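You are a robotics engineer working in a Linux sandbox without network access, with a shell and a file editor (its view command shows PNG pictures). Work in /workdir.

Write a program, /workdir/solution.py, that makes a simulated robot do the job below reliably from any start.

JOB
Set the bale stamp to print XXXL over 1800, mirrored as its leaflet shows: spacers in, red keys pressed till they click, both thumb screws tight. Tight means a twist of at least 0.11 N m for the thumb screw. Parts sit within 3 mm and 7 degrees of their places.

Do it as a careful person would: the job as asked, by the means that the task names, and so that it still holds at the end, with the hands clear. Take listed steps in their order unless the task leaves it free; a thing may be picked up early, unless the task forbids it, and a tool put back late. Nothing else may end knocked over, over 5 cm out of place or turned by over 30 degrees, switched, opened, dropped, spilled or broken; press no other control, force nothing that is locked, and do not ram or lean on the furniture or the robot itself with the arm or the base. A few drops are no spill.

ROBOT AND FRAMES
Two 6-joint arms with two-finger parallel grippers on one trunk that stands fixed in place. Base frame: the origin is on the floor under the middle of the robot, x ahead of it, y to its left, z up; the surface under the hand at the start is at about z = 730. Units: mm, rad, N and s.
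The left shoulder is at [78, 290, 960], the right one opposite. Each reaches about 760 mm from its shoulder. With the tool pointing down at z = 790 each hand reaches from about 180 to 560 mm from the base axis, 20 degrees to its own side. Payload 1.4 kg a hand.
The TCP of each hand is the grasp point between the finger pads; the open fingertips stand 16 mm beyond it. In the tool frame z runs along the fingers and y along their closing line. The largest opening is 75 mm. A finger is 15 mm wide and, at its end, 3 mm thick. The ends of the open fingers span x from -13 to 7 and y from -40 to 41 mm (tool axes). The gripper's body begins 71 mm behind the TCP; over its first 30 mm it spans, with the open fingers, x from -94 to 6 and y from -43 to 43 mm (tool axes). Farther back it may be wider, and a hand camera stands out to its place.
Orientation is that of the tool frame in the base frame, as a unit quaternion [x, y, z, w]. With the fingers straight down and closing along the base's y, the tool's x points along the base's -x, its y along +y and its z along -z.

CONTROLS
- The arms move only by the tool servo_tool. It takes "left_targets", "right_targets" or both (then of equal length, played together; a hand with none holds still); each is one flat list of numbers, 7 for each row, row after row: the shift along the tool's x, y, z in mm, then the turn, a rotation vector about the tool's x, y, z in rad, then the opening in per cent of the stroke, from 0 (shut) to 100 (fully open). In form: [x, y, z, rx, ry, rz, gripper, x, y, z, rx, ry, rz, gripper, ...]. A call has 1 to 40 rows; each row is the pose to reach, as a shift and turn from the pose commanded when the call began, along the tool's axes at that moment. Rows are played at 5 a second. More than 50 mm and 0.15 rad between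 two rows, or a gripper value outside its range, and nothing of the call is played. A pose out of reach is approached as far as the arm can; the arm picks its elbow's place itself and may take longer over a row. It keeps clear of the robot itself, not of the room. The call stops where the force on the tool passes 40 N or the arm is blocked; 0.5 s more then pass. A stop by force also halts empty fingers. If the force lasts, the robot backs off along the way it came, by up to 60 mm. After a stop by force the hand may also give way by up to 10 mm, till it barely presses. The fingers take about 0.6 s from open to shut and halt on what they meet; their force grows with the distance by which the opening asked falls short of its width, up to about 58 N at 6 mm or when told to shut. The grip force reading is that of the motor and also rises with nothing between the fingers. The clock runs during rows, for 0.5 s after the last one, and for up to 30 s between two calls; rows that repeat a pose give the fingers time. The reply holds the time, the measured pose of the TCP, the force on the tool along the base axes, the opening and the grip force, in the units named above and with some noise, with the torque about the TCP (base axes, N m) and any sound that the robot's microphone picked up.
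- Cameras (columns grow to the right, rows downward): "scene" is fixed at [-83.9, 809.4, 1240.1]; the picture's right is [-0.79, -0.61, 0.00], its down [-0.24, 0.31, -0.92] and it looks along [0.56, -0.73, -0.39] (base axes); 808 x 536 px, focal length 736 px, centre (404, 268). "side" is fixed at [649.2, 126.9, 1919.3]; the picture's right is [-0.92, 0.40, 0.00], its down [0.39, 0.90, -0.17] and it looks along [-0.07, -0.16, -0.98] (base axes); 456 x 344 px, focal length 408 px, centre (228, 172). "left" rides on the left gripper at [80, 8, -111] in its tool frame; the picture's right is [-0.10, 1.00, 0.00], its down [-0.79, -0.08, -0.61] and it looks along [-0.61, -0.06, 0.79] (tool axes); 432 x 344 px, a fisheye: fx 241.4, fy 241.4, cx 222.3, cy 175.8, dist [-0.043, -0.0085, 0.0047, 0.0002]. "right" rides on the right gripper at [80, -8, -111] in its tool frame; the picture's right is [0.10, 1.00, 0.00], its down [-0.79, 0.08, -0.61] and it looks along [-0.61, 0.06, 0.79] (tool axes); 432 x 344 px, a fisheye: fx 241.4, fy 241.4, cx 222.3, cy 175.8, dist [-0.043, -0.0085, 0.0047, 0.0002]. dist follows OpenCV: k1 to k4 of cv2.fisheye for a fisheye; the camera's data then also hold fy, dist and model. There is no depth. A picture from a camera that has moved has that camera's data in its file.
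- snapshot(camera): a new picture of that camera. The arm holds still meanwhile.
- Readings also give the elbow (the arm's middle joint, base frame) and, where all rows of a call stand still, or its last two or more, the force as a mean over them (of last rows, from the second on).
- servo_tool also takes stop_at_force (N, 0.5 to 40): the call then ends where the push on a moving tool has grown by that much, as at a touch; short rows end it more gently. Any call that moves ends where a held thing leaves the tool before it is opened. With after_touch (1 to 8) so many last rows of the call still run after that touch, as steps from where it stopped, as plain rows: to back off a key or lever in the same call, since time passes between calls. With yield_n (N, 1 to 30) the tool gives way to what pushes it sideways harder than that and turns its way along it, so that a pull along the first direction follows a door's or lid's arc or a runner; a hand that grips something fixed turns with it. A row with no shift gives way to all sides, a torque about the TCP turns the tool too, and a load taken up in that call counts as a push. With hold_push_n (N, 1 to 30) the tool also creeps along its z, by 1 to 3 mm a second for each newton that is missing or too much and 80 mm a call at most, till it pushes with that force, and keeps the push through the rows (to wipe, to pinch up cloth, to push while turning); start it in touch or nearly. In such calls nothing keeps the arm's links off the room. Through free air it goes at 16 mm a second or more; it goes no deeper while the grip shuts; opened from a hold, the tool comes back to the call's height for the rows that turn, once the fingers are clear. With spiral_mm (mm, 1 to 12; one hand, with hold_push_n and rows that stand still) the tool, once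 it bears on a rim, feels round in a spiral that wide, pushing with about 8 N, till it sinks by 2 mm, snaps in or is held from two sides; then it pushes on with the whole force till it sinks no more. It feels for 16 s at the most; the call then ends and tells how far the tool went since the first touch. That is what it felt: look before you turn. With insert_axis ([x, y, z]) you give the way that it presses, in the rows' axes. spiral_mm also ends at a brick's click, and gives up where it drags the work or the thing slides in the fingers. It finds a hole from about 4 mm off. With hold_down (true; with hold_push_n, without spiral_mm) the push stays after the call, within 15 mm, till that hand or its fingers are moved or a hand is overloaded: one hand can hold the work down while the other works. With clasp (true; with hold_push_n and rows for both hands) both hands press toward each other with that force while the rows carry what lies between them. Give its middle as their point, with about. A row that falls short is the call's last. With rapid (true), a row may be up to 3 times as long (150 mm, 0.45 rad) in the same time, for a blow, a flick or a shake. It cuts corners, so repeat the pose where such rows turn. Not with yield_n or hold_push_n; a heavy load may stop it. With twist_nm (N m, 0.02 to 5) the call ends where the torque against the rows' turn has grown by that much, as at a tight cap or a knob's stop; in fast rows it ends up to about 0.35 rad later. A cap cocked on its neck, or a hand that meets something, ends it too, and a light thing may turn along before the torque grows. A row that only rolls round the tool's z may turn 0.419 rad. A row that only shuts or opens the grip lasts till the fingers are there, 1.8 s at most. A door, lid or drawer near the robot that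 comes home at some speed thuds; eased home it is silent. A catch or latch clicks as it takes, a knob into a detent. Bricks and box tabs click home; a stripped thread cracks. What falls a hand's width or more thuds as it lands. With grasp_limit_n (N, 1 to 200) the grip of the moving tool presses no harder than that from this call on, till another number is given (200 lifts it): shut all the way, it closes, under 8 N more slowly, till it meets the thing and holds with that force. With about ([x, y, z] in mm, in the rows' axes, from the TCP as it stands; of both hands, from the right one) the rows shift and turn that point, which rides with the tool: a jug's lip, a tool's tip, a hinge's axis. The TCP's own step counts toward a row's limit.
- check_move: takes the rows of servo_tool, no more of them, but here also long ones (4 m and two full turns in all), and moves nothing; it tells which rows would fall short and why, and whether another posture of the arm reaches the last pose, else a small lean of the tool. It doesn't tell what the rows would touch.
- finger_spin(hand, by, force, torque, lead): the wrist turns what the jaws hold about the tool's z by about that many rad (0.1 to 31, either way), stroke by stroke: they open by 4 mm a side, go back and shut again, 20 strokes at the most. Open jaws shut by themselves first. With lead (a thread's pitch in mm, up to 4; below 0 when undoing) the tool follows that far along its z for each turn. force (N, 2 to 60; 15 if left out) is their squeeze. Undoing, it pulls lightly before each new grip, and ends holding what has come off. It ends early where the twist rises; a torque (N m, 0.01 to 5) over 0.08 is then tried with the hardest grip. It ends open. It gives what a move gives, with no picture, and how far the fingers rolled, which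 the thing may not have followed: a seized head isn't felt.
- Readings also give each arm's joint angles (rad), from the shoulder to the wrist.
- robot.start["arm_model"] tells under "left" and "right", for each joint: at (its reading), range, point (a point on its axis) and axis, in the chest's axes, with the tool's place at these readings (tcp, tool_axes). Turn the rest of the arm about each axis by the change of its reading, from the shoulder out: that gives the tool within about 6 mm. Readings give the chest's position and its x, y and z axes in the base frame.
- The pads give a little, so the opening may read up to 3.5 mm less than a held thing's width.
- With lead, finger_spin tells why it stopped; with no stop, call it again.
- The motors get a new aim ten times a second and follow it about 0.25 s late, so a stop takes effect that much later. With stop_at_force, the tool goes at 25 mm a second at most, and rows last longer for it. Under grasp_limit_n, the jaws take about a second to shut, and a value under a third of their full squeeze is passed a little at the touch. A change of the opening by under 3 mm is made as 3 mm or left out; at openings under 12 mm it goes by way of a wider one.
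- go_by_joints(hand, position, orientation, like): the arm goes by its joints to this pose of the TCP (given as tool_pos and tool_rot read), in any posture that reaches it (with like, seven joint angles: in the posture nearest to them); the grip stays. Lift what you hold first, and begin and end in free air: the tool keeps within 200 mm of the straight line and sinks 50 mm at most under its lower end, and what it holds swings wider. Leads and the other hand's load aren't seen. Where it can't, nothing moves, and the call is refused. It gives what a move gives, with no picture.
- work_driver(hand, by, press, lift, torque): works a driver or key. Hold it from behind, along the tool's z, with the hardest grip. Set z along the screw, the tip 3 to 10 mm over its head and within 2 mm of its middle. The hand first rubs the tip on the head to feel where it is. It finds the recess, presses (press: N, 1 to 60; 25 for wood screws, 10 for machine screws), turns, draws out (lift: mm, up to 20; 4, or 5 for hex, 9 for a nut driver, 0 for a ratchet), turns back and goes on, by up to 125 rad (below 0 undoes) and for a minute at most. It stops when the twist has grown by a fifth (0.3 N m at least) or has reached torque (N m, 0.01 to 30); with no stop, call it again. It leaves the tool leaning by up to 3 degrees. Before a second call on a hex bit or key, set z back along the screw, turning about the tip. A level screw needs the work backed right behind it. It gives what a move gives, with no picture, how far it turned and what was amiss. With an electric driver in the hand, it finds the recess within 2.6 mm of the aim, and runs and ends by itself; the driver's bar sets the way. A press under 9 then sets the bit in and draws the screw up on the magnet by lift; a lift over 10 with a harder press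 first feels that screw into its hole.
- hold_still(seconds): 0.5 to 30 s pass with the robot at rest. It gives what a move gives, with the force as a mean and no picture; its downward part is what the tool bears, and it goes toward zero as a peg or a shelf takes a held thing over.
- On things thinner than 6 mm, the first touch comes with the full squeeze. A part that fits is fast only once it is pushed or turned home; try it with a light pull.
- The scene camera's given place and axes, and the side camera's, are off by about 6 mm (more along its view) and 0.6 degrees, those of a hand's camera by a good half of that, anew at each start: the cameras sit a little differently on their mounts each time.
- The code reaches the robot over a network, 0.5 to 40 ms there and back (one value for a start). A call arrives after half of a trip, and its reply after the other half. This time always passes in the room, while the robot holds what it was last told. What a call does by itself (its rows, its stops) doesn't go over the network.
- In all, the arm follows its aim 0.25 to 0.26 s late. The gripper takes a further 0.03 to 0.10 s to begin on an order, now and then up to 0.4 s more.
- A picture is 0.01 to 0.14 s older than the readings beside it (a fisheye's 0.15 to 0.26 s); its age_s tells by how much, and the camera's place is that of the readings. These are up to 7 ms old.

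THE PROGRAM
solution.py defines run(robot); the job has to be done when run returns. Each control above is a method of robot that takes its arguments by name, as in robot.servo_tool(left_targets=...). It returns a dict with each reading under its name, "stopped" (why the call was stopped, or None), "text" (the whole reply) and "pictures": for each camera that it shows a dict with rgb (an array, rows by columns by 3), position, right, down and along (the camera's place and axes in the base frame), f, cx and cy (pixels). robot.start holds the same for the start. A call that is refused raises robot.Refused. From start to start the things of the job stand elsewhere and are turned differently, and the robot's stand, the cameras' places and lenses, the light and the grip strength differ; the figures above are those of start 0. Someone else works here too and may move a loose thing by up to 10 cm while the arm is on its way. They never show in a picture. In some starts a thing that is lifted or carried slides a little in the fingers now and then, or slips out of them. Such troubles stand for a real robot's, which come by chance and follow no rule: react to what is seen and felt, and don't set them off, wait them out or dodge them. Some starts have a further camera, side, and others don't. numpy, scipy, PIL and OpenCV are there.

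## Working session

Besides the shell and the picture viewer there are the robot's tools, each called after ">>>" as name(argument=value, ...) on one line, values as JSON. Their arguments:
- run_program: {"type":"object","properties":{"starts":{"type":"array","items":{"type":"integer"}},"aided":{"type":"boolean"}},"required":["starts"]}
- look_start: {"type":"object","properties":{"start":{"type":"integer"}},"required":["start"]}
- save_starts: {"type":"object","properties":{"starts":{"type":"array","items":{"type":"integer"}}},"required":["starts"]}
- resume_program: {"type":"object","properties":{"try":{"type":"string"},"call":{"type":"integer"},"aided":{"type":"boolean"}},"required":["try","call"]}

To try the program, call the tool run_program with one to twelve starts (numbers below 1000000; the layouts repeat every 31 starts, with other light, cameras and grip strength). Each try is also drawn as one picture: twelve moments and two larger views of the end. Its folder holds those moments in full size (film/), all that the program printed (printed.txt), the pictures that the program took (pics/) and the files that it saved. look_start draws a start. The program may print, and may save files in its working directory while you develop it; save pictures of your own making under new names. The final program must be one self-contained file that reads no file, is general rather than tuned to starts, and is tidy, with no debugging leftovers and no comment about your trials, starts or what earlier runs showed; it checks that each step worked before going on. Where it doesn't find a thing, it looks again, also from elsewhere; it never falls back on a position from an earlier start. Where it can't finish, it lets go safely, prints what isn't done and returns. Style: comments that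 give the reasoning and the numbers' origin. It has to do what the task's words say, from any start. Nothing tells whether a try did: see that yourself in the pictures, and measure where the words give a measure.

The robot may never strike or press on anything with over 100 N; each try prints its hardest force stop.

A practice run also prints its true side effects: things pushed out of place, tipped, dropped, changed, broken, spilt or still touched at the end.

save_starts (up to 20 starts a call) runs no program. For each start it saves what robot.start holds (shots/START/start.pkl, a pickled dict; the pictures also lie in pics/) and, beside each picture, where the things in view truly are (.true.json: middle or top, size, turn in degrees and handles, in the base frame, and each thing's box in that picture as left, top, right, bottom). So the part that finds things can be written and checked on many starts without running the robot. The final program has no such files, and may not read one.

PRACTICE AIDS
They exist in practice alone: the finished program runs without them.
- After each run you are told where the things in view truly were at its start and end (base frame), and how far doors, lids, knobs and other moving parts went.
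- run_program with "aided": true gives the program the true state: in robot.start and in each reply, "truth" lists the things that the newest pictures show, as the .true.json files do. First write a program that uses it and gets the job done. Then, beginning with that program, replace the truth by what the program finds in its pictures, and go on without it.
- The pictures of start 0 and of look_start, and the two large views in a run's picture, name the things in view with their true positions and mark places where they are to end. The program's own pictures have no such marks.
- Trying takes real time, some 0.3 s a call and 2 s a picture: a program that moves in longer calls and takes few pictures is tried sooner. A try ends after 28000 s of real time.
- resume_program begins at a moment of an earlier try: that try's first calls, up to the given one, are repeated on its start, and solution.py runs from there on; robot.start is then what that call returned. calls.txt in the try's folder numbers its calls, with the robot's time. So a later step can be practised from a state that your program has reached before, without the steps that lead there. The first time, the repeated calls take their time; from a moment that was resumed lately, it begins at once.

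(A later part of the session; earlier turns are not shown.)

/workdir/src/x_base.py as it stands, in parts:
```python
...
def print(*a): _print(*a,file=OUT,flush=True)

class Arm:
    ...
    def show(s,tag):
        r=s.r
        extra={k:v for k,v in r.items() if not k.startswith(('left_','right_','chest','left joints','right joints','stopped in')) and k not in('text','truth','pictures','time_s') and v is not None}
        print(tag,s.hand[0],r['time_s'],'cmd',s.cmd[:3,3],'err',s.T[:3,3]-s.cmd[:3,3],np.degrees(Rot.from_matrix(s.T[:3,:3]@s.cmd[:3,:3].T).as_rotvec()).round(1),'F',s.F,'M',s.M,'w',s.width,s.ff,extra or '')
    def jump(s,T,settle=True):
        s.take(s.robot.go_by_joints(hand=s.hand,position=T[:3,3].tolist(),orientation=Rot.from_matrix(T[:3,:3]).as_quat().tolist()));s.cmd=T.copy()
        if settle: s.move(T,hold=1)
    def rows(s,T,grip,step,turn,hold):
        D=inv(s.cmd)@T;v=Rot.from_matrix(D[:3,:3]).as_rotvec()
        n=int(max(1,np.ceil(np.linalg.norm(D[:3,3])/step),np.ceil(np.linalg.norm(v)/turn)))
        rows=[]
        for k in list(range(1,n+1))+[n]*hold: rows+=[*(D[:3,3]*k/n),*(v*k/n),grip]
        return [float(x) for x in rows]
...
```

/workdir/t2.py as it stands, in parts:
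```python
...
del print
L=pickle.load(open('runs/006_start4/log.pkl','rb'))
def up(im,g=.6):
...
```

View /workdir/v/a.png

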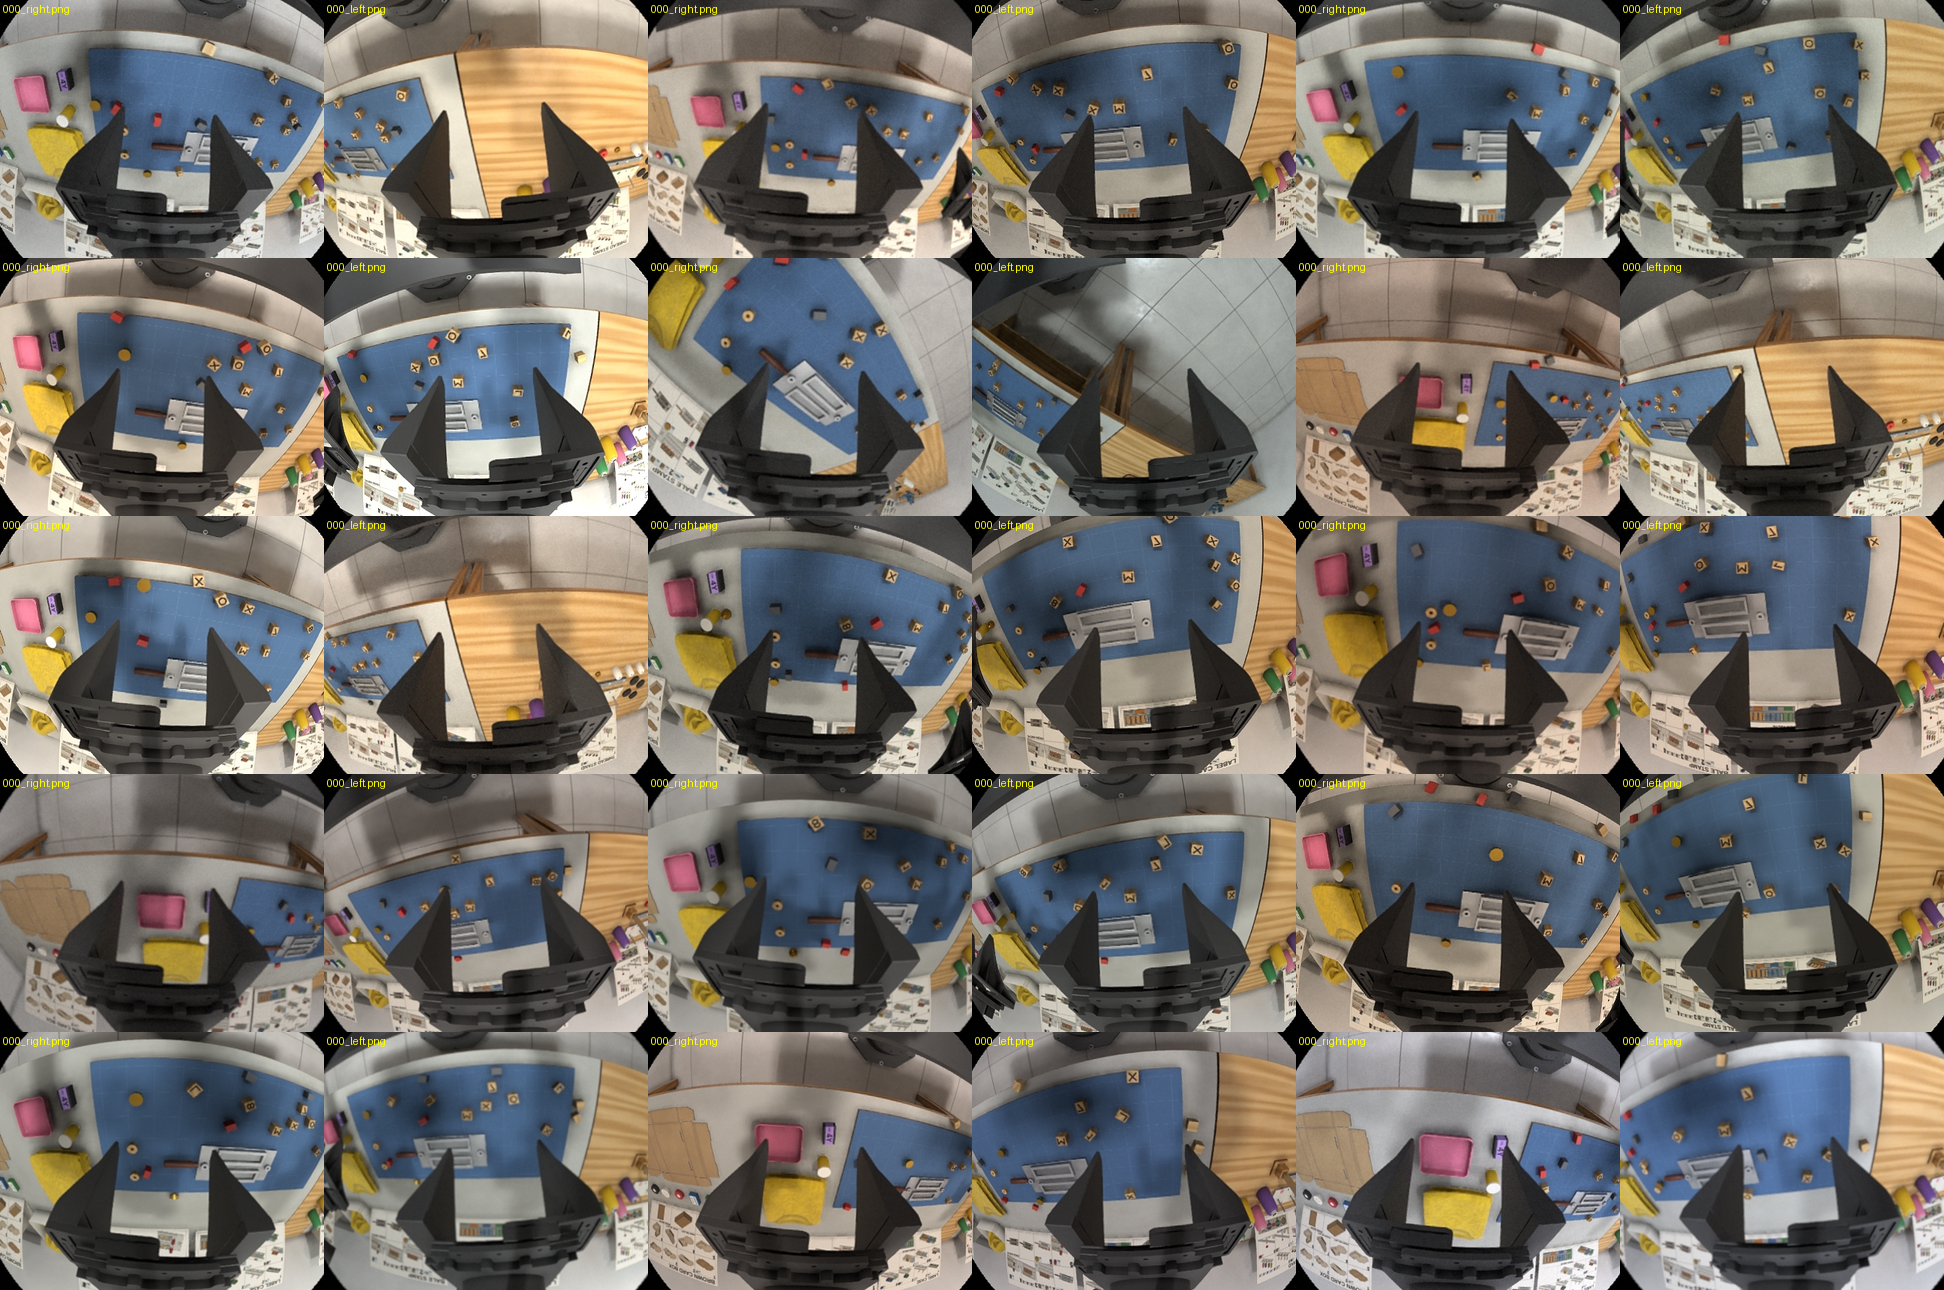

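```bash
cd /workdir; cat > src/a_geom.py <<'E'
import itertools

import cv2
import numpy as np
from scipy.spatial.transform import Rotation

# ======================================================================================
# Geometry. A pose is a 4 x 4 matrix; lengths are in mm and angles in rad.
# ======================================================================================

DEG = np.pi / 180
UP = np.array([0.0, 0.0, 1.0])
inv = np.linalg.inv
norm = np.linalg.norm


def rx(a):
    c, s = np.cos(a), np.sin(a)
    return np.array([[1, 0, 0], [0, c, -s], [0, s, c]])


def ry(a):
    c, s = np.cos(a), np.sin(a)
    return np.array([[c, 0, s], [0, 1, 0], [-s, 0, c]])


def rz(a):
    c, s = np.cos(a), np.sin(a)
    return np.array([[c, -s, 0], [s, c, 0], [0, 0, 1]])


def from_rotvec(v):
    return cv2.Rodrigues(np.asarray(v, float))[0]


def to_rotvec(R):
    return Rotation.from_matrix(R[:3, :3]).as_rotvec()


def pose(position=(0, 0, 0), R=None):
    T = np.eye(4)
    T[:3, 3] = position
    if R is not None:
        T[:3, :3] = R
    return T


def apply(T, points):
    return np.asarray(points, float) @ T[:3, :3].T + T[:3, 3]


def shifted(T, by):
    return pose(T[:3, 3] + by, T[:3, :3])


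def nudged(T, x):
    """T shifted by x[:3] and turned about its own origin by x[3:6], in the outer axes."""
    return pose(T[:3, 3] + x[:3], from_rotvec(x[3:6]) @ T[:3, :3])


def slid(T, x):
    """T moved over a level surface: shifted by x[:2] and turned about the vertical by x[2]."""
    return pose(T[:3, 3] + [x[0], x[1], 0], rz(x[2]) @ T[:3, :3])


def gap(A, B):
    """The six numbers x for which nudged(A, x) is B."""
    return np.r_[B[:3, 3] - A[:3, 3], to_rotvec(B[:3, :3] @ A[:3, :3].T)]


def unit(v):
    return v / (norm(v, axis=-1, keepdims=True) + 1e-12)


CORNERS = np.array(list(itertools.product((-0.5, 0.5), repeat=3)))


def ray_box(origin, rays, T, size):
    """How many ray lengths from the origin each ray enters the box; infinity for a miss."""
    o = apply(inv(T), origin)
    d = rays @ T[:3, :3] + 1e-12
    a, b = (-0.5 * np.asarray(size) - o) / d, (0.5 * np.asarray(size) - o) / d
    near, far = np.minimum(a, b).max(-1), np.maximum(a, b).min(-1)
    return np.where((near < far) & (near > 0), near, np.inf)


def box_distance(points, T, size):
    """Signed distance of points from a box (negative inside it)."""
    d = np.abs((points - T[:3, 3]) @ T[:3, :3]) - 0.5 * np.asarray(size)
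    return norm(np.maximum(d, 0), axis=-1) + np.minimum(d.max(-1), 0)


def solve(residual, sigma, x=None, steps=4, robust=True):
    """Gauss-Newton for residuals given in standard deviations, under a prior of 0 +- sigma.

    With robust, Cauchy weights keep wrong matches from pulling. Returns x and its covariance.
    """
    sigma = np.asarray(sigma, float)
    x = np.zeros(len(sigma)) if x is None else np.array(x, float)
    for _ in range(steps):
        r = residual(x)
        J = np.stack([residual(x + d) - r for d in np.diag(sigma * 1e-3)], 1) / 1e-3
        w = 1 / (1 + (r / 1.5) ** 2) if robust else np.ones(len(r))
        information = J.T @ (J * w[:, None]) + np.eye(len(x))
        x = x - sigma * np.linalg.solve(information, J.T @ (w * r) + x / sigma)
    return x, inv(information) * np.outer(sigma, sigma)


# ======================================================================================
# Arm kinematics. The lengths and ranges are those of robot.start["arm_model"], which has
# a dummy third joint; the six real joints have a closed-form inverse.
# ======================================================================================

SIDE = {"left": -1, "right": 1}
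ARM_ROOT = {"left": np.array([60.0, 300.0, 960.0]), "right": np.array([60.0, -300.0, 960.0])}
SHOULDER_OUT, UPPER_ARM, WRIST_LINK = 20.0, 264.0, 74.0
FOREARM = np.array([-60.0, 0.0, 245.0])
WRIST_TO_TCP = np.array([44.0, 0.0, 166.3])
JOINT_LOW = np.array([-2.583, -1.536, 0.035, -1.536, 0.035, -2.059])
JOINT_HIGH = np.array([3.019, 2.059, 3.054, 1.536, 3.107, 2.059])
ELBOW_STRAIGHT = np.arctan2(-FOREARM[0], FOREARM[2])


def forward(hand, q):
    """The TCP's pose in the base frame."""
    s = SIDE[hand]
    R = rz(s * q[0])
    p = ARM_ROOT[hand] + R[:, 0] * SHOULDER_OUT
    R = R @ ry(q[1])
    p = p + R[:, 2] * UPPER_ARM
    R = R @ ry(q[2])
    p = p + R @ FOREARM
    R = R @ ry(q[3])
    p = p + R[:, 2] * WRIST_LINK
    R = R @ rx(s * (q[4] - np.pi / 2)) @ rz(s * q[5])
    return pose(p + R @ WRIST_TO_TCP, R)


def inverse(hand, T):
    """Joint angles (elbow up, limits unchecked) for a pose in the base frame, or None."""
    s = SIDE[hand]
    wrist = T[:3, 3] - T[:3, :3] @ WRIST_TO_TCP - ARM_ROOT[hand]
    swing = np.arctan2(wrist[1], wrist[0])
    M = rz(-swing) @ T[:3, :3]
    pitch = np.arctan2(M[0, 2], M[2, 2]) % (2 * np.pi)
    M = ry(-pitch) @ M
    lean = np.arctan2(-M[1, 2], M[2, 2])
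    M = rx(-lean) @ M
    roll = np.arctan2(M[1, 0], M[0, 0])
    out = np.hypot(wrist[0], wrist[1]) - SHOULDER_OUT - WRIST_LINK * np.sin(pitch)
    up = wrist[2] - WRIST_LINK * np.cos(pitch)
    fore = norm(FOREARM)
    cosine = (out**2 + up**2 - UPPER_ARM**2 - fore**2) / (2 * UPPER_ARM * fore)
    if abs(cosine) > 1:
        return None
    bend = np.arccos(cosine)
    shoulder = np.arctan2(out, up) - np.arctan2(fore * np.sin(bend), UPPER_ARM + fore * cosine)
    elbow = bend + ELBOW_STRAIGHT
    return np.array([s * swing, shoulder, elbow, pitch - shoulder - elbow,
                     np.pi / 2 + s * lean, s * roll])


E
cat > src/b_view.py <<'E'
# ======================================================================================
# Pictures
# ======================================================================================

BOARD_COLOUR = np.array([66.0, 94.0, 126.0], np.float32)  # the board's blue in neutral light


def blurred(image, sigma):
    return cv2.GaussianBlur(image, (0, 0), sigma)


def grown(mask, pixels):
    """The mask dilated by so many pixels, or eroded for a negative number."""
    disc = cv2.getStructuringElement(cv2.MORPH_ELLIPSE, (2 * abs(pixels) + 1,) * 2)
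    return (cv2.dilate if pixels > 0 else cv2.erode)(mask.astype(np.uint8), disc) > 0


def sample(image, pixels, order=cv2.INTER_LINEAR):
    """The image's values at an array (..., 2) of pixel places; 0 outside it."""
    shape = pixels.shape[:-1] + image.shape[2:]
    flat = pixels.reshape(-1, 2).astype(np.float32)
    count = len(flat)
    # cv2.remap takes maps of under 32767 a side, so the places are folded into rows.
    folded = np.vstack([flat, np.zeros((256 - count % 256, 2), np.float32)]).reshape(-1, 256, 2)
    values = cv2.remap(image.astype(np.float32, copy=False), folded, None, order)
    return values.reshape((-1,) + image.shape[2:])[:count].reshape(shape)


class View:
    """A picture, its lens, and the camera's pose C (x right, y down, z along the view)."""

    def __init__(self, picture):
        u, _, v = np.linalg.svd(np.c_[picture["right"], picture["down"], picture["along"]])
        self.C = pose(picture["position"], u @ v)
        self.focal = np.array([picture["f"], picture.get("fy", picture["f"])])
        self.centre = np.array([picture["cx"], picture["cy"]])
        self.angles = np.linspace(0, 1.5, 600)
        if picture.get("model") == "fisheye":
            self.radii = self.angles * np.polyval([*picture["dist"][::-1], 1], self.angles**2)
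        else:
            self.radii = np.tan(self.angles)
        # Every camera has its own cast and exposure. The board is the one large blue thing
        # (its blue is over 1.4 times its red), so it serves as the colour card.
        rgb = np.asarray(picture["rgb"], np.float32)
        soft = blurred(rgb, 1.0)
        board = grown((soft[..., 2] > 1.28 * soft[..., 0]) & (soft[..., 2] > 45), -3)
        if board.sum() > 300:
            rgb = rgb * (BOARD_COLOUR / np.median(rgb[board], 0))
        self.rgb = blurred(rgb, 0.6)
        self.grey = self.rgb.mean(2)
        self.blueness = self.rgb[..., 2] - self.rgb[..., 0]
        self.blue = blurred(self.rgb[..., 2] - 1.5 * self.rgb[..., 0], 0.7) > 0
        # A fisheye leaves the picture's corners black.
        self.free = ~grown(grown(soft.max(2) < 9, -3), 7)
        self.free[[0, 1, -2, -1]] = self.free[:, [0, 1, -2, -1]] = False

    def project(self, points, C=None):
        C = self.C if C is None else C
        c = (points - C[:3, 3]) @ C[:3, :3]
        aside = np.hypot(c[..., 0], c[..., 1]) + 1e-9
        radius = np.interp(np.arctan2(aside, c[..., 2]), self.angles, self.radii)
        return self.centre + self.focal * c[..., :2] * (radius / aside)[..., None]

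    def rays(self, pixels):
        xy = (np.asarray(pixels, float) - self.centre) / self.focal
        radius = norm(xy, axis=-1, keepdims=True) + 1e-9
        angle = np.interp(radius, self.radii, self.angles)
        return np.concatenate([xy / radius * np.sin(angle), np.cos(angle)], -1) @ self.C[:3, :3].T

    def on_level(self, pixels, z):
        """Where the pixels' rays meet the level z."""
        rays, eye = self.rays(pixels), self.C[:3, 3]
        return eye + rays * ((z - eye[2]) / np.minimum(rays[..., 2:], -1e-3))

    def outline(self, points, C=None):
        """Mask of the convex hull of the points' pixels."""
        hull = cv2.convexHull(np.round(self.project(points, C) * 16).astype(np.int32))
        return cv2.fillConvexPoly(np.zeros(self.free.shape, np.uint8), hull, 1, shift=4) > 0

    def sees(self, points, boxes=()):
        """Which points lie in the free part of the picture with none of the boxes in front."""
        seen = sample(self.free, self.project(points), cv2.INTER_NEAREST) > 0
        eye = self.C[:3, 3]
        for T, size in boxes:
            seen &= ray_box(eye, points - eye, T, np.asarray(size) - 0.3) > 1
        return seen


def cut(corners, piece, closed=True, trim=0.0):
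    """A polyline as an array (n, 2, 3) of straight pieces about so long, less trim at corners."""
    corners = np.asarray(corners, float)
    pieces = []
    for a, b in zip(corners, np.roll(corners, -1, 0) if closed else corners[1:]):
        along = unit(b - a) * trim
        points = np.linspace(a + along, b - along, max(1, round(norm(b - a) / piece)) + 1)
        pieces.append(np.stack([points[:-1], points[1:]], 1))
    return np.vstack(pieces)


def rectangle(x0, x1, y0, y1, z):
    return [(x0, y0, z), (x1, y0, z), (x1, y1, z), (x0, y1, z)]


def circle(centre, radius, count):
    a = np.arange(count) * 2 * np.pi / count
    return np.asarray(centre, float) + radius * np.c_[np.cos(a), np.sin(a), 0 * a]


class Matches:
    """Where pieces of model edges really lie in a picture, sought across their projections.

    The image is averaged along each piece, which lifts faint lines out of the grain. kind is
    "line" (a bright line), "step" (any step) or "inside" (the image is higher on the left of
    the piece, which is the inside of an anticlockwise outline). full is the response that
    earns a match its full weight, and noise its standard error in pixels.
    """

    def __init__(self, view, pieces, image, kind, reach, full, noise, usable=True, C=None):
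        self.view = view
        along = np.linspace(0.05, 0.95, 7)[None, :, None]
        pixels = view.project(pieces[:, :1] * (1 - along) + pieces[:, 1:] * along, C)
        tangent = unit(pixels[:, -1] - pixels[:, 0])
        normal = np.c_[tangent[:, 1], -tangent[:, 0]]
        offsets = np.arange(-np.ceil(reach) - 1.5, np.ceil(reach) + 1.6, 0.5)
        places = pixels[:, None] + normal[:, None, None] * offsets[None, :, None, None]
        profile = sample(image, places, cv2.INTER_CUBIC).mean(2)
        response = profile[:, 1:-1] if kind == "line" else profile[:, 2:] - profile[:, :-2]
        if kind == "step":
            response = np.abs(response) if response.ndim == 2 else norm(response, axis=2)
        before, middle, after = response[:, :-2], response[:, 1:-1], response[:, 2:]
        offsets = offsets[2:-2]
        peaks = middle * ((middle >= before) & (middle > after))
        best = (np.arange(len(pieces)), np.argmax(peaks * np.exp(-(offsets / reach) ** 2), 1))
        bend = np.minimum(before[best] - 2 * middle[best] + after[best], -1e-6)
        offset = offsets[best[1]] + 0.25 * np.clip((before[best] - after[best]) / bend, -1, 1)
        weight = np.clip(1.25 * peaks[best] / full - 0.25, 0, 1) * usable
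        self.sought = np.sum(np.ones(len(pieces)) * usable)
        self.kept = weight > 0
        self.points = pieces.mean(1)[self.kept]
        self.normal, self.weight = normal[self.kept], weight[self.kept]
        self.found = pixels[self.kept, 3] + self.normal * offset[self.kept, None]
        # A wide search has yet to converge, so its matches count as that much rougher.
        self.noise = max(noise, reach / 5)

    def errors(self, C):
        """Pixel errors with the camera at C in the frame that the pieces were given in."""
        return ((self.view.project(self.points, C) - self.found) * self.normal).sum(1)

    def residual(self, C):
        return self.errors(C) * self.weight / self.noise

    def support(self, C, within=0.7):
        """The summed weight of the matches that agree with C."""
        return self.weight[np.abs(self.errors(C)) < within].sum()


E
cat > dev.py <<'E'
import os
os.environ['OMP_NUM_THREADS']='1';os.environ['OPENBLAS_NUM_THREADS']='1'
import glob,pickle,json,time,sys
for _f in sorted(glob.glob('/workdir/src/[a-w]_*.py')): exec(compile(open(_f).read(),_f,'exec'))
np.set_printoptions(precision=2,suppress=True,linewidth=200)
def start(s): return pickle.load(open(f'/workdir/shots/{s}/start.pkl','rb'))
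def show(ims,cols,name='a'):
    h=max(i.shape[0] for i in ims);w=max(i.shape[1] for i in ims)
    M=np.zeros((h*((len(ims)+cols-1)//cols),w*cols,3),np.uint8)
    for j,i in enumerate(ims):
        i=np.clip(i,0,255).astype(np.uint8)
        if i.ndim==2:i=np.dstack([i]*3)
        M[j//cols*h:,j%cols*w:][:i.shape[0],:i.shape[1]]=i
    cv2.imwrite(f'/workdir/v/{name}.png',M[...,::-1])
def big(rgb,s): return cv2.resize(np.clip(rgb,0,255).astype(np.uint8),None,fx=s,fy=s,interpolation=cv2.INTER_CUBIC)
def dots(im,px,s,c=(255,0,0),r=1):
    for p in np.reshape(px,(-1,2)): cv2.circle(im,tuple(int(v) for v in np.round(((p+.5)*s-.5)*16)),int(r*16),c,-1,16,4)
def label(im,t,p=(2,10),c=(255,255,0),sz=.4): cv2.putText(im,str(t),(int(p[0]),int(p[1])),0,sz,c,1,16)
E
cat > t3.py <<'E'
from dev import *
from scipy.optimize import least_squares
from scipy.sparse import lil_matrix
MOUNT={h:pose([80.5,-7.9*s,-110.4],rz(-(90+5.62*s)*DEG)@rx(37.72*DEG)) for h,s in SIDE.items()}
V=[]
for s in range(39):
    d=start(s)
    for h in SIDE: V.append((h,View(d['pictures'][h]),75.,len(V)))
N=len(V)
for l in pickle.load(open('runs/006_start4/log.pkl','rb'))[30:36]: V.append(('left',View(l['pic']),l['width'],N))
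N+=1
ZO=np.array([14,8,0,-10,-20,-30,-42.]);ZB=np.array([15,5,-10,-25.])
P0=np.r_[6,15.5,2.6,4.2,6,8.2,11.6,15.6,20, -5,-12,-22,-32.]
def model(P,w):
    out=[]
    for sg in(1,-1):
        o=np.c_[0*ZO+P[0],sg*(w/2+P[2:9]),ZO];b=np.c_[P[9:13],0*ZB+sg*w/2,ZB]
        t=[(P[0]-.5,sg*(w/2+.7),P[1]),(P[0]-.5,sg*(w/2+1.6),P[1])]
        out+=[cut(o,5,False),cut(b,6.9,False),cut(t,.3,False)]
    return np.vstack(out)
def mod2(P,w):
    out=[]
    for sg in(1,-1):
        o=np.c_[0*ZO+P[0],sg*(w/2+P[2:9]),ZO];b=np.c_[P[9:13],0*ZB+sg*w/2,ZB]
        t=np.array([(P[0]-.5,sg*(w/2+.7),P[1]),(P[0]-.5,sg*(w/2+1.6),P[1])])
        for c in(o,b,t):
            for a,bb in zip(c,c[1:]):
                p=np.linspace(a,bb,4);out.append(np.stack([p[:-1],p[1:]],1))
    return np.vstack(out)
X=np.zeros((N,6));P=P0.copy();sig=np.r_[2,2,2,.0035,.0035,.0035]
for it,reach in enumerate((10,6,3,2,1.5,1.5)):
    M=[Matches(v,mod2(P,w),v.rgb,'step',reach,15,.25,C=nudged(MOUNT[h],X[k])) for h,v,w,k in V]
    for k in range(N):
        X[k]=solve(lambda x:np.concatenate([m.residual(nudged(MOUNT[v[0]],x)) for m,v in zip(M,V) if v[3]==k]),sig,X[k])[0]
    if it>=3:
        def f(z):
            r=[];c={}
            for m,(h,v,w,k) in zip(M,V):
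                if w not in c:c[w]=mod2(z[:13],w).mean(1)
                m.points=c[w][m.kept];r.append(m.residual(nudged(MOUNT[h],z[13+6*k:][:6])))
            return np.concatenate(r+[(z[13:].reshape(-1,6)/sig).ravel()])
        n=sum(len(m.points) for m in M);S=lil_matrix((n+6*N,13+6*N));i=0
        for m,v in zip(M,V): S[i:i+len(m.points),:13]=1;S[i:i+len(m.points),13+6*v[3]:19+6*v[3]]=1;i+=len(m.points)
        for j in range(6*N):S[n+j,13+j]=1
        r=least_squares(f,np.r_[P,X.ravel()],jac_sparsity=S,loss='soft_l1',x_scale='jac',max_nfev=30);P=r.x[:13];X=r.x[13:].reshape(-1,6);print(P,np.median(abs(r.fun)))
print(X.mean(0)/sig,X.std(0)/sig,X[-1],X[8])
o=[]
for j in (0,1,9,17,81,83):
    h,v,w,k=V[j];im=big(v.rgb*1.5,4);dots(im,v.project(mod2(P,w).mean(1),nudged(MOUNT[h],X[k])),4);o.append(im[500:1000,440:1340])
show(o,2)
E
time python3 t3.py
```

```text
[  5.31  17.17   3.82   4.02   5.69   8.76  12.32  16.22  20.73  -0.02 -14.25 -25.43 -30.6 ] 0.5144006075465488
[  5.68  17.1    4.86   3.3    4.72   8.19  12.04  16.25  20.39   2.72 -15.86 -25.7  -30.74] 0.638282662872027
[  5.05  18.56   5.09   3.12   4.47   8.74  12.81  17.18  20.92   3.49 -16.23 -25.32 -31.3 ] 0.5923710898895063
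[ 0.04 -0.01  0.29 -0.41 -0.05 -0.23] [1.28 1.33 1.99 1.98 2.14 1.16] [ 2.22 -0.37  1.86 -0.02 -0.03 -0.01] [-1.12  1.31 -1.34 -0.02 -0.01  0.  ]
real	0m10.977s
user	0m10.112s
sys	0m0.564s
```

```bash
cd /workdir; sed -i 's/@rx(37.72\*DEG))/@rx(37.72*DEG)@rz(np.pi))/' t3.py; python3 t3.py
```

```text
[  7.16  15.79   2.69   3.77   5.21   6.86  10.71  14.93  19.82  -4.62 -13.77 -24.58 -33.73] 0.26761202239214565
[  7.14  16.71   2.8    3.89   5.32   7.04  11.03  15.24  20.19  -5.35 -14.62 -24.78 -34.03] 0.29611591504104456
[  7.16  16.94   2.84   3.92   5.35   7.1   11.14  15.32  20.3   -5.67 -14.9  -24.96 -34.28] 0.29341935355237414
[ 0.07  0.01  0.93 -0.31  0.14 -0.16] [1.37 0.96 1.65 0.91 1.01 0.83] [ 0.81 -1.67  2.02 -0.01 -0.   -0.  ] [ 0.98 -0.92  1.94 -0.   -0.   -0.  ]
```

View /workdir/v/a.png

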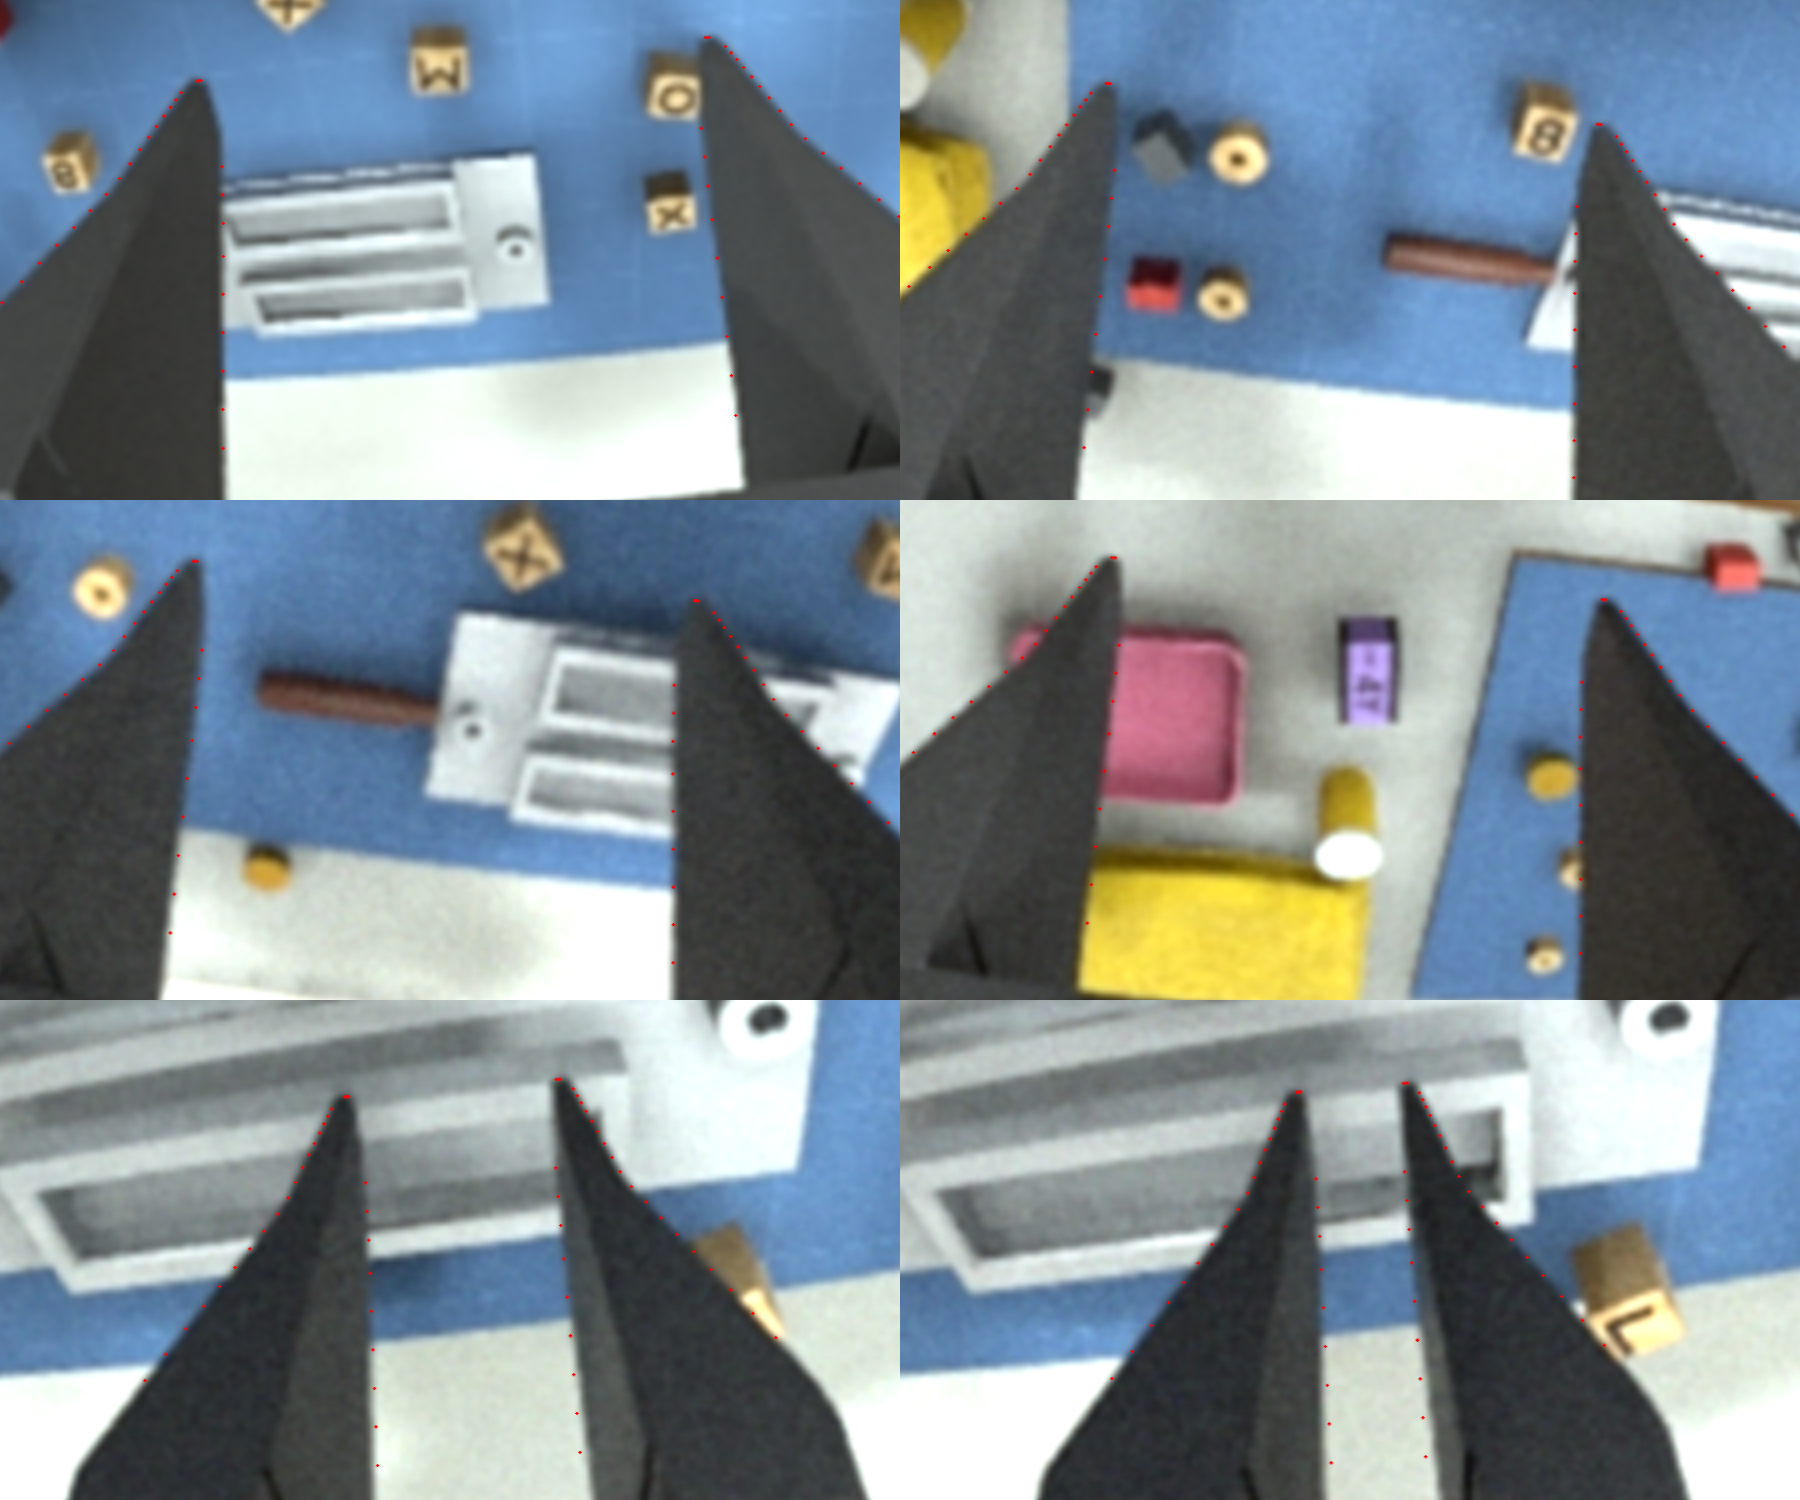

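```bash
cd /workdir; cat > src/c_hand.py <<'E'
# ======================================================================================
# The gripper as its own camera sees it. Figures are in the tool frame; the finger's profile
# was triangulated from hand pictures at several openings.
# ======================================================================================

STROKE = 75.0
MOUNT = {hand: pose([80.5, -7.9 * s, -110.4],
                    rz(-(90 + 5.62 * s) * DEG) @ rx(37.72 * DEG) @ rz(np.pi))
         for hand, s in SIDE.items()}
TIP_Z, FINGER_FRONT = 16.5, 7.0
# Columns: z, the back edge's x, the inner and the outer face's y beyond half the opening.
FINGER = np.array([(TIP_Z, -5.0, 0.0, 2.4), (5.0, -14.0, 0.0, 4.5), (-10.0, -25.0, 0.0, 7.1),
                   (-25.0, -34.0, 0.0, 13.2), (-42.0, -52.0, 0.0, 20.3), (-54.0, -94.0, 0.0, 25.0)])


def finger_section(row, opening, side):
    z, back, inner, outer = row
    return np.array([(x, side * (opening / 2 + y), z)
                     for x in (FINGER_FRONT, back) for y in (inner, outer)])


def gripper_mask(view, mount, opening):
    """The pixels that the hand's own fingers and body cover."""
    mask = view.outline(CORNERS * [101, 124, 60] + [-43.5, 0, -88], mount)
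    for side in (-1, 1):
        sections = [finger_section(row, opening, side) for row in FINGER]
        sections.append(sections[-1] - 12 * UP)
        for pair in zip(sections, sections[1:]):
            mask |= view.outline(np.vstack(pair), mount)
    return mask


E
cat > src/d_bench.py <<'E'
# ======================================================================================
# The bench. The arms' readings are off by several degrees, far more than the fits allow,
# so all work is done in the frame of the blue board, whose printed grid tells each picture
# where it was taken from: origin in the middle of its top, x to the right, y away from the
# robot, z up. The holder's frame is alike, with x toward its handle. The sizes were
# measured in hand pictures against the grid.
# ======================================================================================

BOARD_HALF = np.array([320.0, 165.0])
TABLE_Z = -10.0
BOARD_OUTLINE = cut(rectangle(-320, 320, -165, 165, 0), 20, trim=4)
GRID = np.vstack([cut([(x, -150, 0), (x, 150, 0)], 25, False) for x in range(-300, 301, 50)]
                 + [cut([(-300, y, 0), (300, y, 0)], 25, False) for y in range(-150, 151, 50)])

PLATE_TOP, WALL_TOP = 8.0, 18.0
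ROW_Y = (28.0, -28.0)  # the leaflet's upper row, then its lower one
CHANNEL_HALF = np.array([55.0, 11.3])
FRAME_HALF = np.array([61.3, 20.0])
BOSS_X, BOSS_RADIUS = (-86.0, 86.0), 8.5
PLATE_BOX = (pose([0, 0, PLATE_TOP / 2]), (200, 100, PLATE_TOP))
HANDLE_BOX = (pose([139, 0, 9]), (78, 18, 18))
HOLDER_BOXES = ([PLATE_BOX, HANDLE_BOX]
                + [(pose([0, y, WALL_TOP / 2]), (*2 * FRAME_HALF, WALL_TOP)) for y in ROW_Y]
                + [(pose([x, 0, WALL_TOP / 2]), (17, 17, WALL_TOP)) for x in BOSS_X])
PLATE_OUTLINE = cut(rectangle(-100, 100, -50, 50, PLATE_TOP), 8, trim=2)
# The channels' inner edges are left out: their chamfers shine differently from each side.
WALL_EDGES = np.vstack(
    [cut(rectangle(-FRAME_HALF[0], FRAME_HALF[0], y - FRAME_HALF[1], y + FRAME_HALF[1], WALL_TOP),
         8, trim=2) for y in ROW_Y]
    + [cut(circle((x, 0, WALL_TOP), BOSS_RADIUS, 14), 8) for x in BOSS_X])


def level_points(xs, ys, z=0.0):
    x, y = np.meshgrid(xs, ys)
    return np.stack([x, y, np.full(x.shape, float(z))], -1)


def on_board(points, inset=0.0):
    return (np.abs(np.asarray(points)[..., :2]) < BOARD_HALF - inset).all(-1)


def holder_boxes(holder):
    return [(holder @ T, size) for T, size in HOLDER_BOXES]


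def find_board(views, height):
    """The board's rough pose in the base frame, and the share of it that shows blue.

    Slides a rectangle of its size over the pictures, laid out flat at its height.
    """
    cell, best = 5.0, (-np.inf, None, 0.0)
    flat = level_points(np.arange(-800, 800, cell), np.arange(0, 1000, cell), height)
    size = tuple(int(n) for n in 2 * BOARD_HALF / cell)
    for yaw in np.arange(-170, -9, 2) * DEG:
        points = flat @ rz(yaw).T
        blue = np.mean([sample(view.blue, view.project(points)) for view in views], 0)
        inside = cv2.blur(blue, size)
        around = cv2.blur(blue, (size[0] + 16, size[1] + 16))
        _, score, _, (i, j) = cv2.minMaxLoc(blurred(2 * inside - 1.5 * around, 1.5))
        if score > best[0]:
            best = (score, pose(points[j, i], rz(yaw)), inside[j, i])
    return best[1:]


def rough_camera(view, holder):
    """Pulls view.C in from up to some 40 mm and 8 degrees by laying the board on the blue."""
    points = level_points(np.arange(-396, 400, 8), np.arange(-241, 245, 8)).reshape(-1, 3)
    expected = on_board(points)
    if holder is not None:
        plate = box_distance(points + UP, holder @ PLATE_BOX[0], PLATE_BOX[1]) < 0
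        points[plate, 2] = PLATE_TOP
        expected &= ~plate
    free = view.free.astype(np.float32)
    start, x = view.C, None
    for sigma in (12, 6, 3, 1.5):
        image = blurred(view.blue * free, sigma) / (blurred(free, sigma) + 1e-3)
        seen = sample(grown(view.free, -4), view.project(points)) > 0.99
        x, _ = solve(lambda x: 2 * (sample(image, view.project(points[seen], nudged(start, x)))
                                    - expected[seen]),
                     [20, 20, 8, 0.06, 0.06, 0.06], x, steps=6, probe=0.05)
        view.C = nudged(start, x)


def fit_camera(view, holder, boxes, sigma):
    """Fits view.C, and the holder's pose if one is given, to the grid and the outlines.

    sigma is the trust in the present values: camera mm, camera rad, holder mm. Returns the
    holder's pose, the covariance of all nine numbers, and the shares of the board's and the
    holder's edges in view that were found where the fit puts them.
    """
    start = view.C
    boxes = list(boxes) + (holder_boxes(holder) if holder is not None else [])
    clean = grown(view.blue & view.free, -2).astype(np.float32)
    lines = (view.grey - blurred(view.grey * clean, 2) / (blurred(clean, 2) + 1e-3)) * clean
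    lines = np.clip(lines * 95 / np.maximum(view.grey, 40), -6, 6)
    prior = np.repeat([sigma[0], sigma[1], sigma[2], sigma[2] / 80], [3, 3, 2, 1])
    x = np.zeros(9)

    def visible(pieces):
        return view.sees(pieces[:, 0], boxes) & view.sees(pieces[:, 1], boxes)

    def cameras(x):
        C = nudged(start, x)
        return C, (inv(slid(holder, x[6:])) @ C if holder is not None else None)

    for reach in (8, 5, 3, 2, 1.5):
        C, relative = cameras(x)
        board = [Matches(view, BOARD_OUTLINE, view.blueness, "inside", reach, 12, 0.4,
                         visible(BOARD_OUTLINE)),
                 Matches(view, GRID, lines, "line", reach, 2.5, 0.3, visible(GRID))]
        metal = [] if holder is None else [
            Matches(view, PLATE_OUTLINE, view.rgb[..., 0], "inside", reach, 14, 0.4,
                    visible(apply(holder, PLATE_OUTLINE)), relative)]
        if metal and reach <= 2:
            metal.append(Matches(view, WALL_EDGES, view.rgb[..., 0], "inside", reach, 14, 0.4,
                                 visible(apply(holder, WALL_EDGES)), relative))

        def residual(x):
            C, relative = cameras(x)
            return np.concatenate([m.residual(C) for m in board]
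                                  + [m.residual(relative) for m in metal])

        x, covariance = solve(residual, prior, x)
        view.C, relative = cameras(x)
    shares = [sum(m.support(C) for m in group) / (sum(m.sought for m in group) + 5)
              for group, C in ((board, view.C), (metal[:1], relative))]
    view.debug = board, metal  # DEV
    return (slid(holder, x[6:]) if holder is not None else None), covariance, *shares


def find_holder(views):
    """The holder's rough pose on the board from located views, or None.

    It shows as a grey plate with a red-brown handle at one end, and blue around it.
    """
    cell, best = 3.0, (0.0, None)
    flat = level_points(np.arange(-420, 421, cell), np.arange(-270, 271, cell), PLATE_TOP)
    layers, count = np.zeros(flat.shape, np.float32), 0.1
    for view in views:
        pixels = view.project(flat)
        r, g, b = np.moveaxis(sample(view.rgb, pixels), -1, 0)
        seen = sample(view.free, pixels) * on_board(flat)
        kinds = np.stack([(b < 1.35 * r) & (r < 1.25 * b), r > 1.35 * g, b > 1.5 * r], -1)
        layers, count = layers + kinds * seen[..., None], count + seen[..., None]
    layers = (layers / count).astype(np.float32)
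    around = level_points(np.arange(-180, 181, cell), np.arange(-180, 181, cell), 4)
    for yaw in np.arange(-180, 180, 3) * DEG:
        plate, handle = (box_distance(around @ rz(yaw), *box) for box in (PLATE_BOX, HANDLE_BOX))
        parts = [(plate < 0, 0.6), (handle < 0, 0.2), ((plate > 0) & (plate < 12), 0.2)]
        template = np.stack([weight * m / m.sum() for m, weight in parts], -1).astype(np.float32)
        _, score, _, (i, j) = cv2.minMaxLoc(cv2.matchTemplate(layers, template, cv2.TM_CCORR))
        if score > best[0]:
            middle = len(around) // 2
            best = (score, pose(flat[j + middle, i + middle] * [1, 1, 0], rz(yaw)))
    return best[1] if best[0] > 0.5 else None


E
python3 - <<'E'
s=open('/workdir/src/a_geom.py').read()
s=s.replace("steps=4, robust=True):","steps=4, robust=True, probe=1e-3):").replace("np.diag(sigma * 1e-3)], 1) / 1e-3","np.diag(sigma * probe)], 1) / probe")
s=s.replace("With robust, Cauchy weights keep wrong matches from pulling. Returns x and its covariance.","With robust, Cauchy weights keep wrong matches from pulling. Slopes are taken over\n    probe * sigma. Returns x and its covariance.")
open('/workdir/src/a_geom.py','w').write(s)
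E
cat > t5.py <<'E'
from dev import *
B={}
for s in range(31):
    d=start(s);vs=[]
    for c,p in d['pictures'].items():
        v=View(p)
        if c!='side': vs.append(v)
    t=time.time();T,sh=find_board(vs,740);B[s]=T
    print(s,T[:2,3].round(),round(to_rotvec(T)[2]/DEG),round(float(sh),2),end=' | ')
print(time.time()-t)
for s,b in((20,(435,-50)),(22,(485,-100))):
    W=pose([*b,740],rz(-np.pi/2));L=pickle.load(open(f'runs/007_start{s}/log.pkl','rb'));o=[];res=[];vs=[]
    for l in L:
        v=View(l['pic']);h=l['cam'];C0=v.C;v.C=inv(W)@v.C;v.free&=~grown(gripper_mask(v,MOUNT[h],75),8)
        H=pose([0,60,0]);t=time.time()
        rough_camera(v,H);C1=v.C;t1=time.time()
        H2,cov,a,b=fit_camera(v,H,[],(8,.05,3))
        res.append(np.r_[gap(H,H2)[[0,1,5]]*[1,1,1/DEG],a,b,np.sqrt(np.diag(cov)[:3].sum()),norm(gap(C1,v.C)[:3]),t1-t,time.time()-t1])
        l['C']=W@v.C;l['C0']=C0;l['cov']=cov;vs.append(v)
        if len(o)<6 and len(res)%5==1:
            im=big(v.rgb,1.5)
            for m in v.debug[0]:dots(im,m.found[abs(m.errors(v.C))<.7],1.5,(0,255,0));dots(im,m.found[abs(m.errors(v.C))>.7],1.5)
            for m in v.debug[1]:e=abs(m.errors(inv(H2)@v.C));dots(im,m.found[e<.7],1.5,(0,255,0));dots(im,m.found[e>.7],1.5)
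            o.append(im)
    print(np.percentile(res,[0,10,50,90,100],0))
    t=time.time();print(find_holder(vs[:3])[:2],time.time()-t)
    for l in L: del l['pic']
    pickle.dump(L,open(f'cal{s}.pkl','wb'))
show(o,3)
E
python3 t5.py
```

```text
0 [485.  55.] -90 0.67 | 1 [485. -50.] -90 0.59 | 2 [480. 110.] -90 0.67 | 3 [437.  90.] -88 0.7 | 4 [385.  50.] -90 0.74 | 5 [455. 130.] -90 0.66 | 6 [471. -66.] -134 0.53 | 7 [527.  47.] -92 0.59 | 8 [540. -50.] -90 0.48 | 9 [535. -60.] -90 0.59 | 10 [431. 115.] -88 0.66 | 11 [535. 150.] -90 0.54 | 12 [395. 100.] -90 0.67 | 13 [385. 145.] -90 0.72 | 14 [389. 111.] -92 0.71 | 15 [535.  55.] -90 0.55 | 16 [485.   7.] -88 0.66 | 17 [390.  95.] -90 0.73 | 18 [430. 105.] -90 0.68 | 19 [498.  83.] -92 0.58 | 20 [428. -65.] -88 0.56 | 21 [490.  -5.] -90 0.64 | 22 [484. -93.] -88 0.55 | 23 [490.  40.] -90 0.56 | 24 [441. 115.] -88 0.69 | 25 [391. 119.] -88 0.68 | 26 [479.  42.] -88 0.6 | 27 [430. -45.] -90 0.6 | 28 [395. -45.] -90 0.73 | 29 [430.   0.] -90 0.6 | 30 [475. 150.] -90 0.64 | 1.1311237812042236
[[-4.32 -8.33 -1.94  0.08  0.    0.28  3.02  0.06  0.07]
 [-1.26 -0.71 -0.2   0.47  0.16  0.35  6.13  0.07  0.07]
 [-0.63 -0.08 -0.04  0.64  0.85  0.47 14.72  0.08  0.08]
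 [ 0.    0.31  0.21  0.74  0.9   1.01 27.95  0.1   0.09]
 [ 4.31 10.4   3.29  0.83  0.91  4.55 56.5   0.11  0.09]]Traceback (most recent call last):
  File "/workdir/t5.py", line 26, in <module>
    t=time.time();print(find_holder(vs[:3])[:2],time.time()-t)
                        ~~~~~~~~~~~~~~~~~~~^^^^
TypeError: 'NoneType' object is not subscriptable
```

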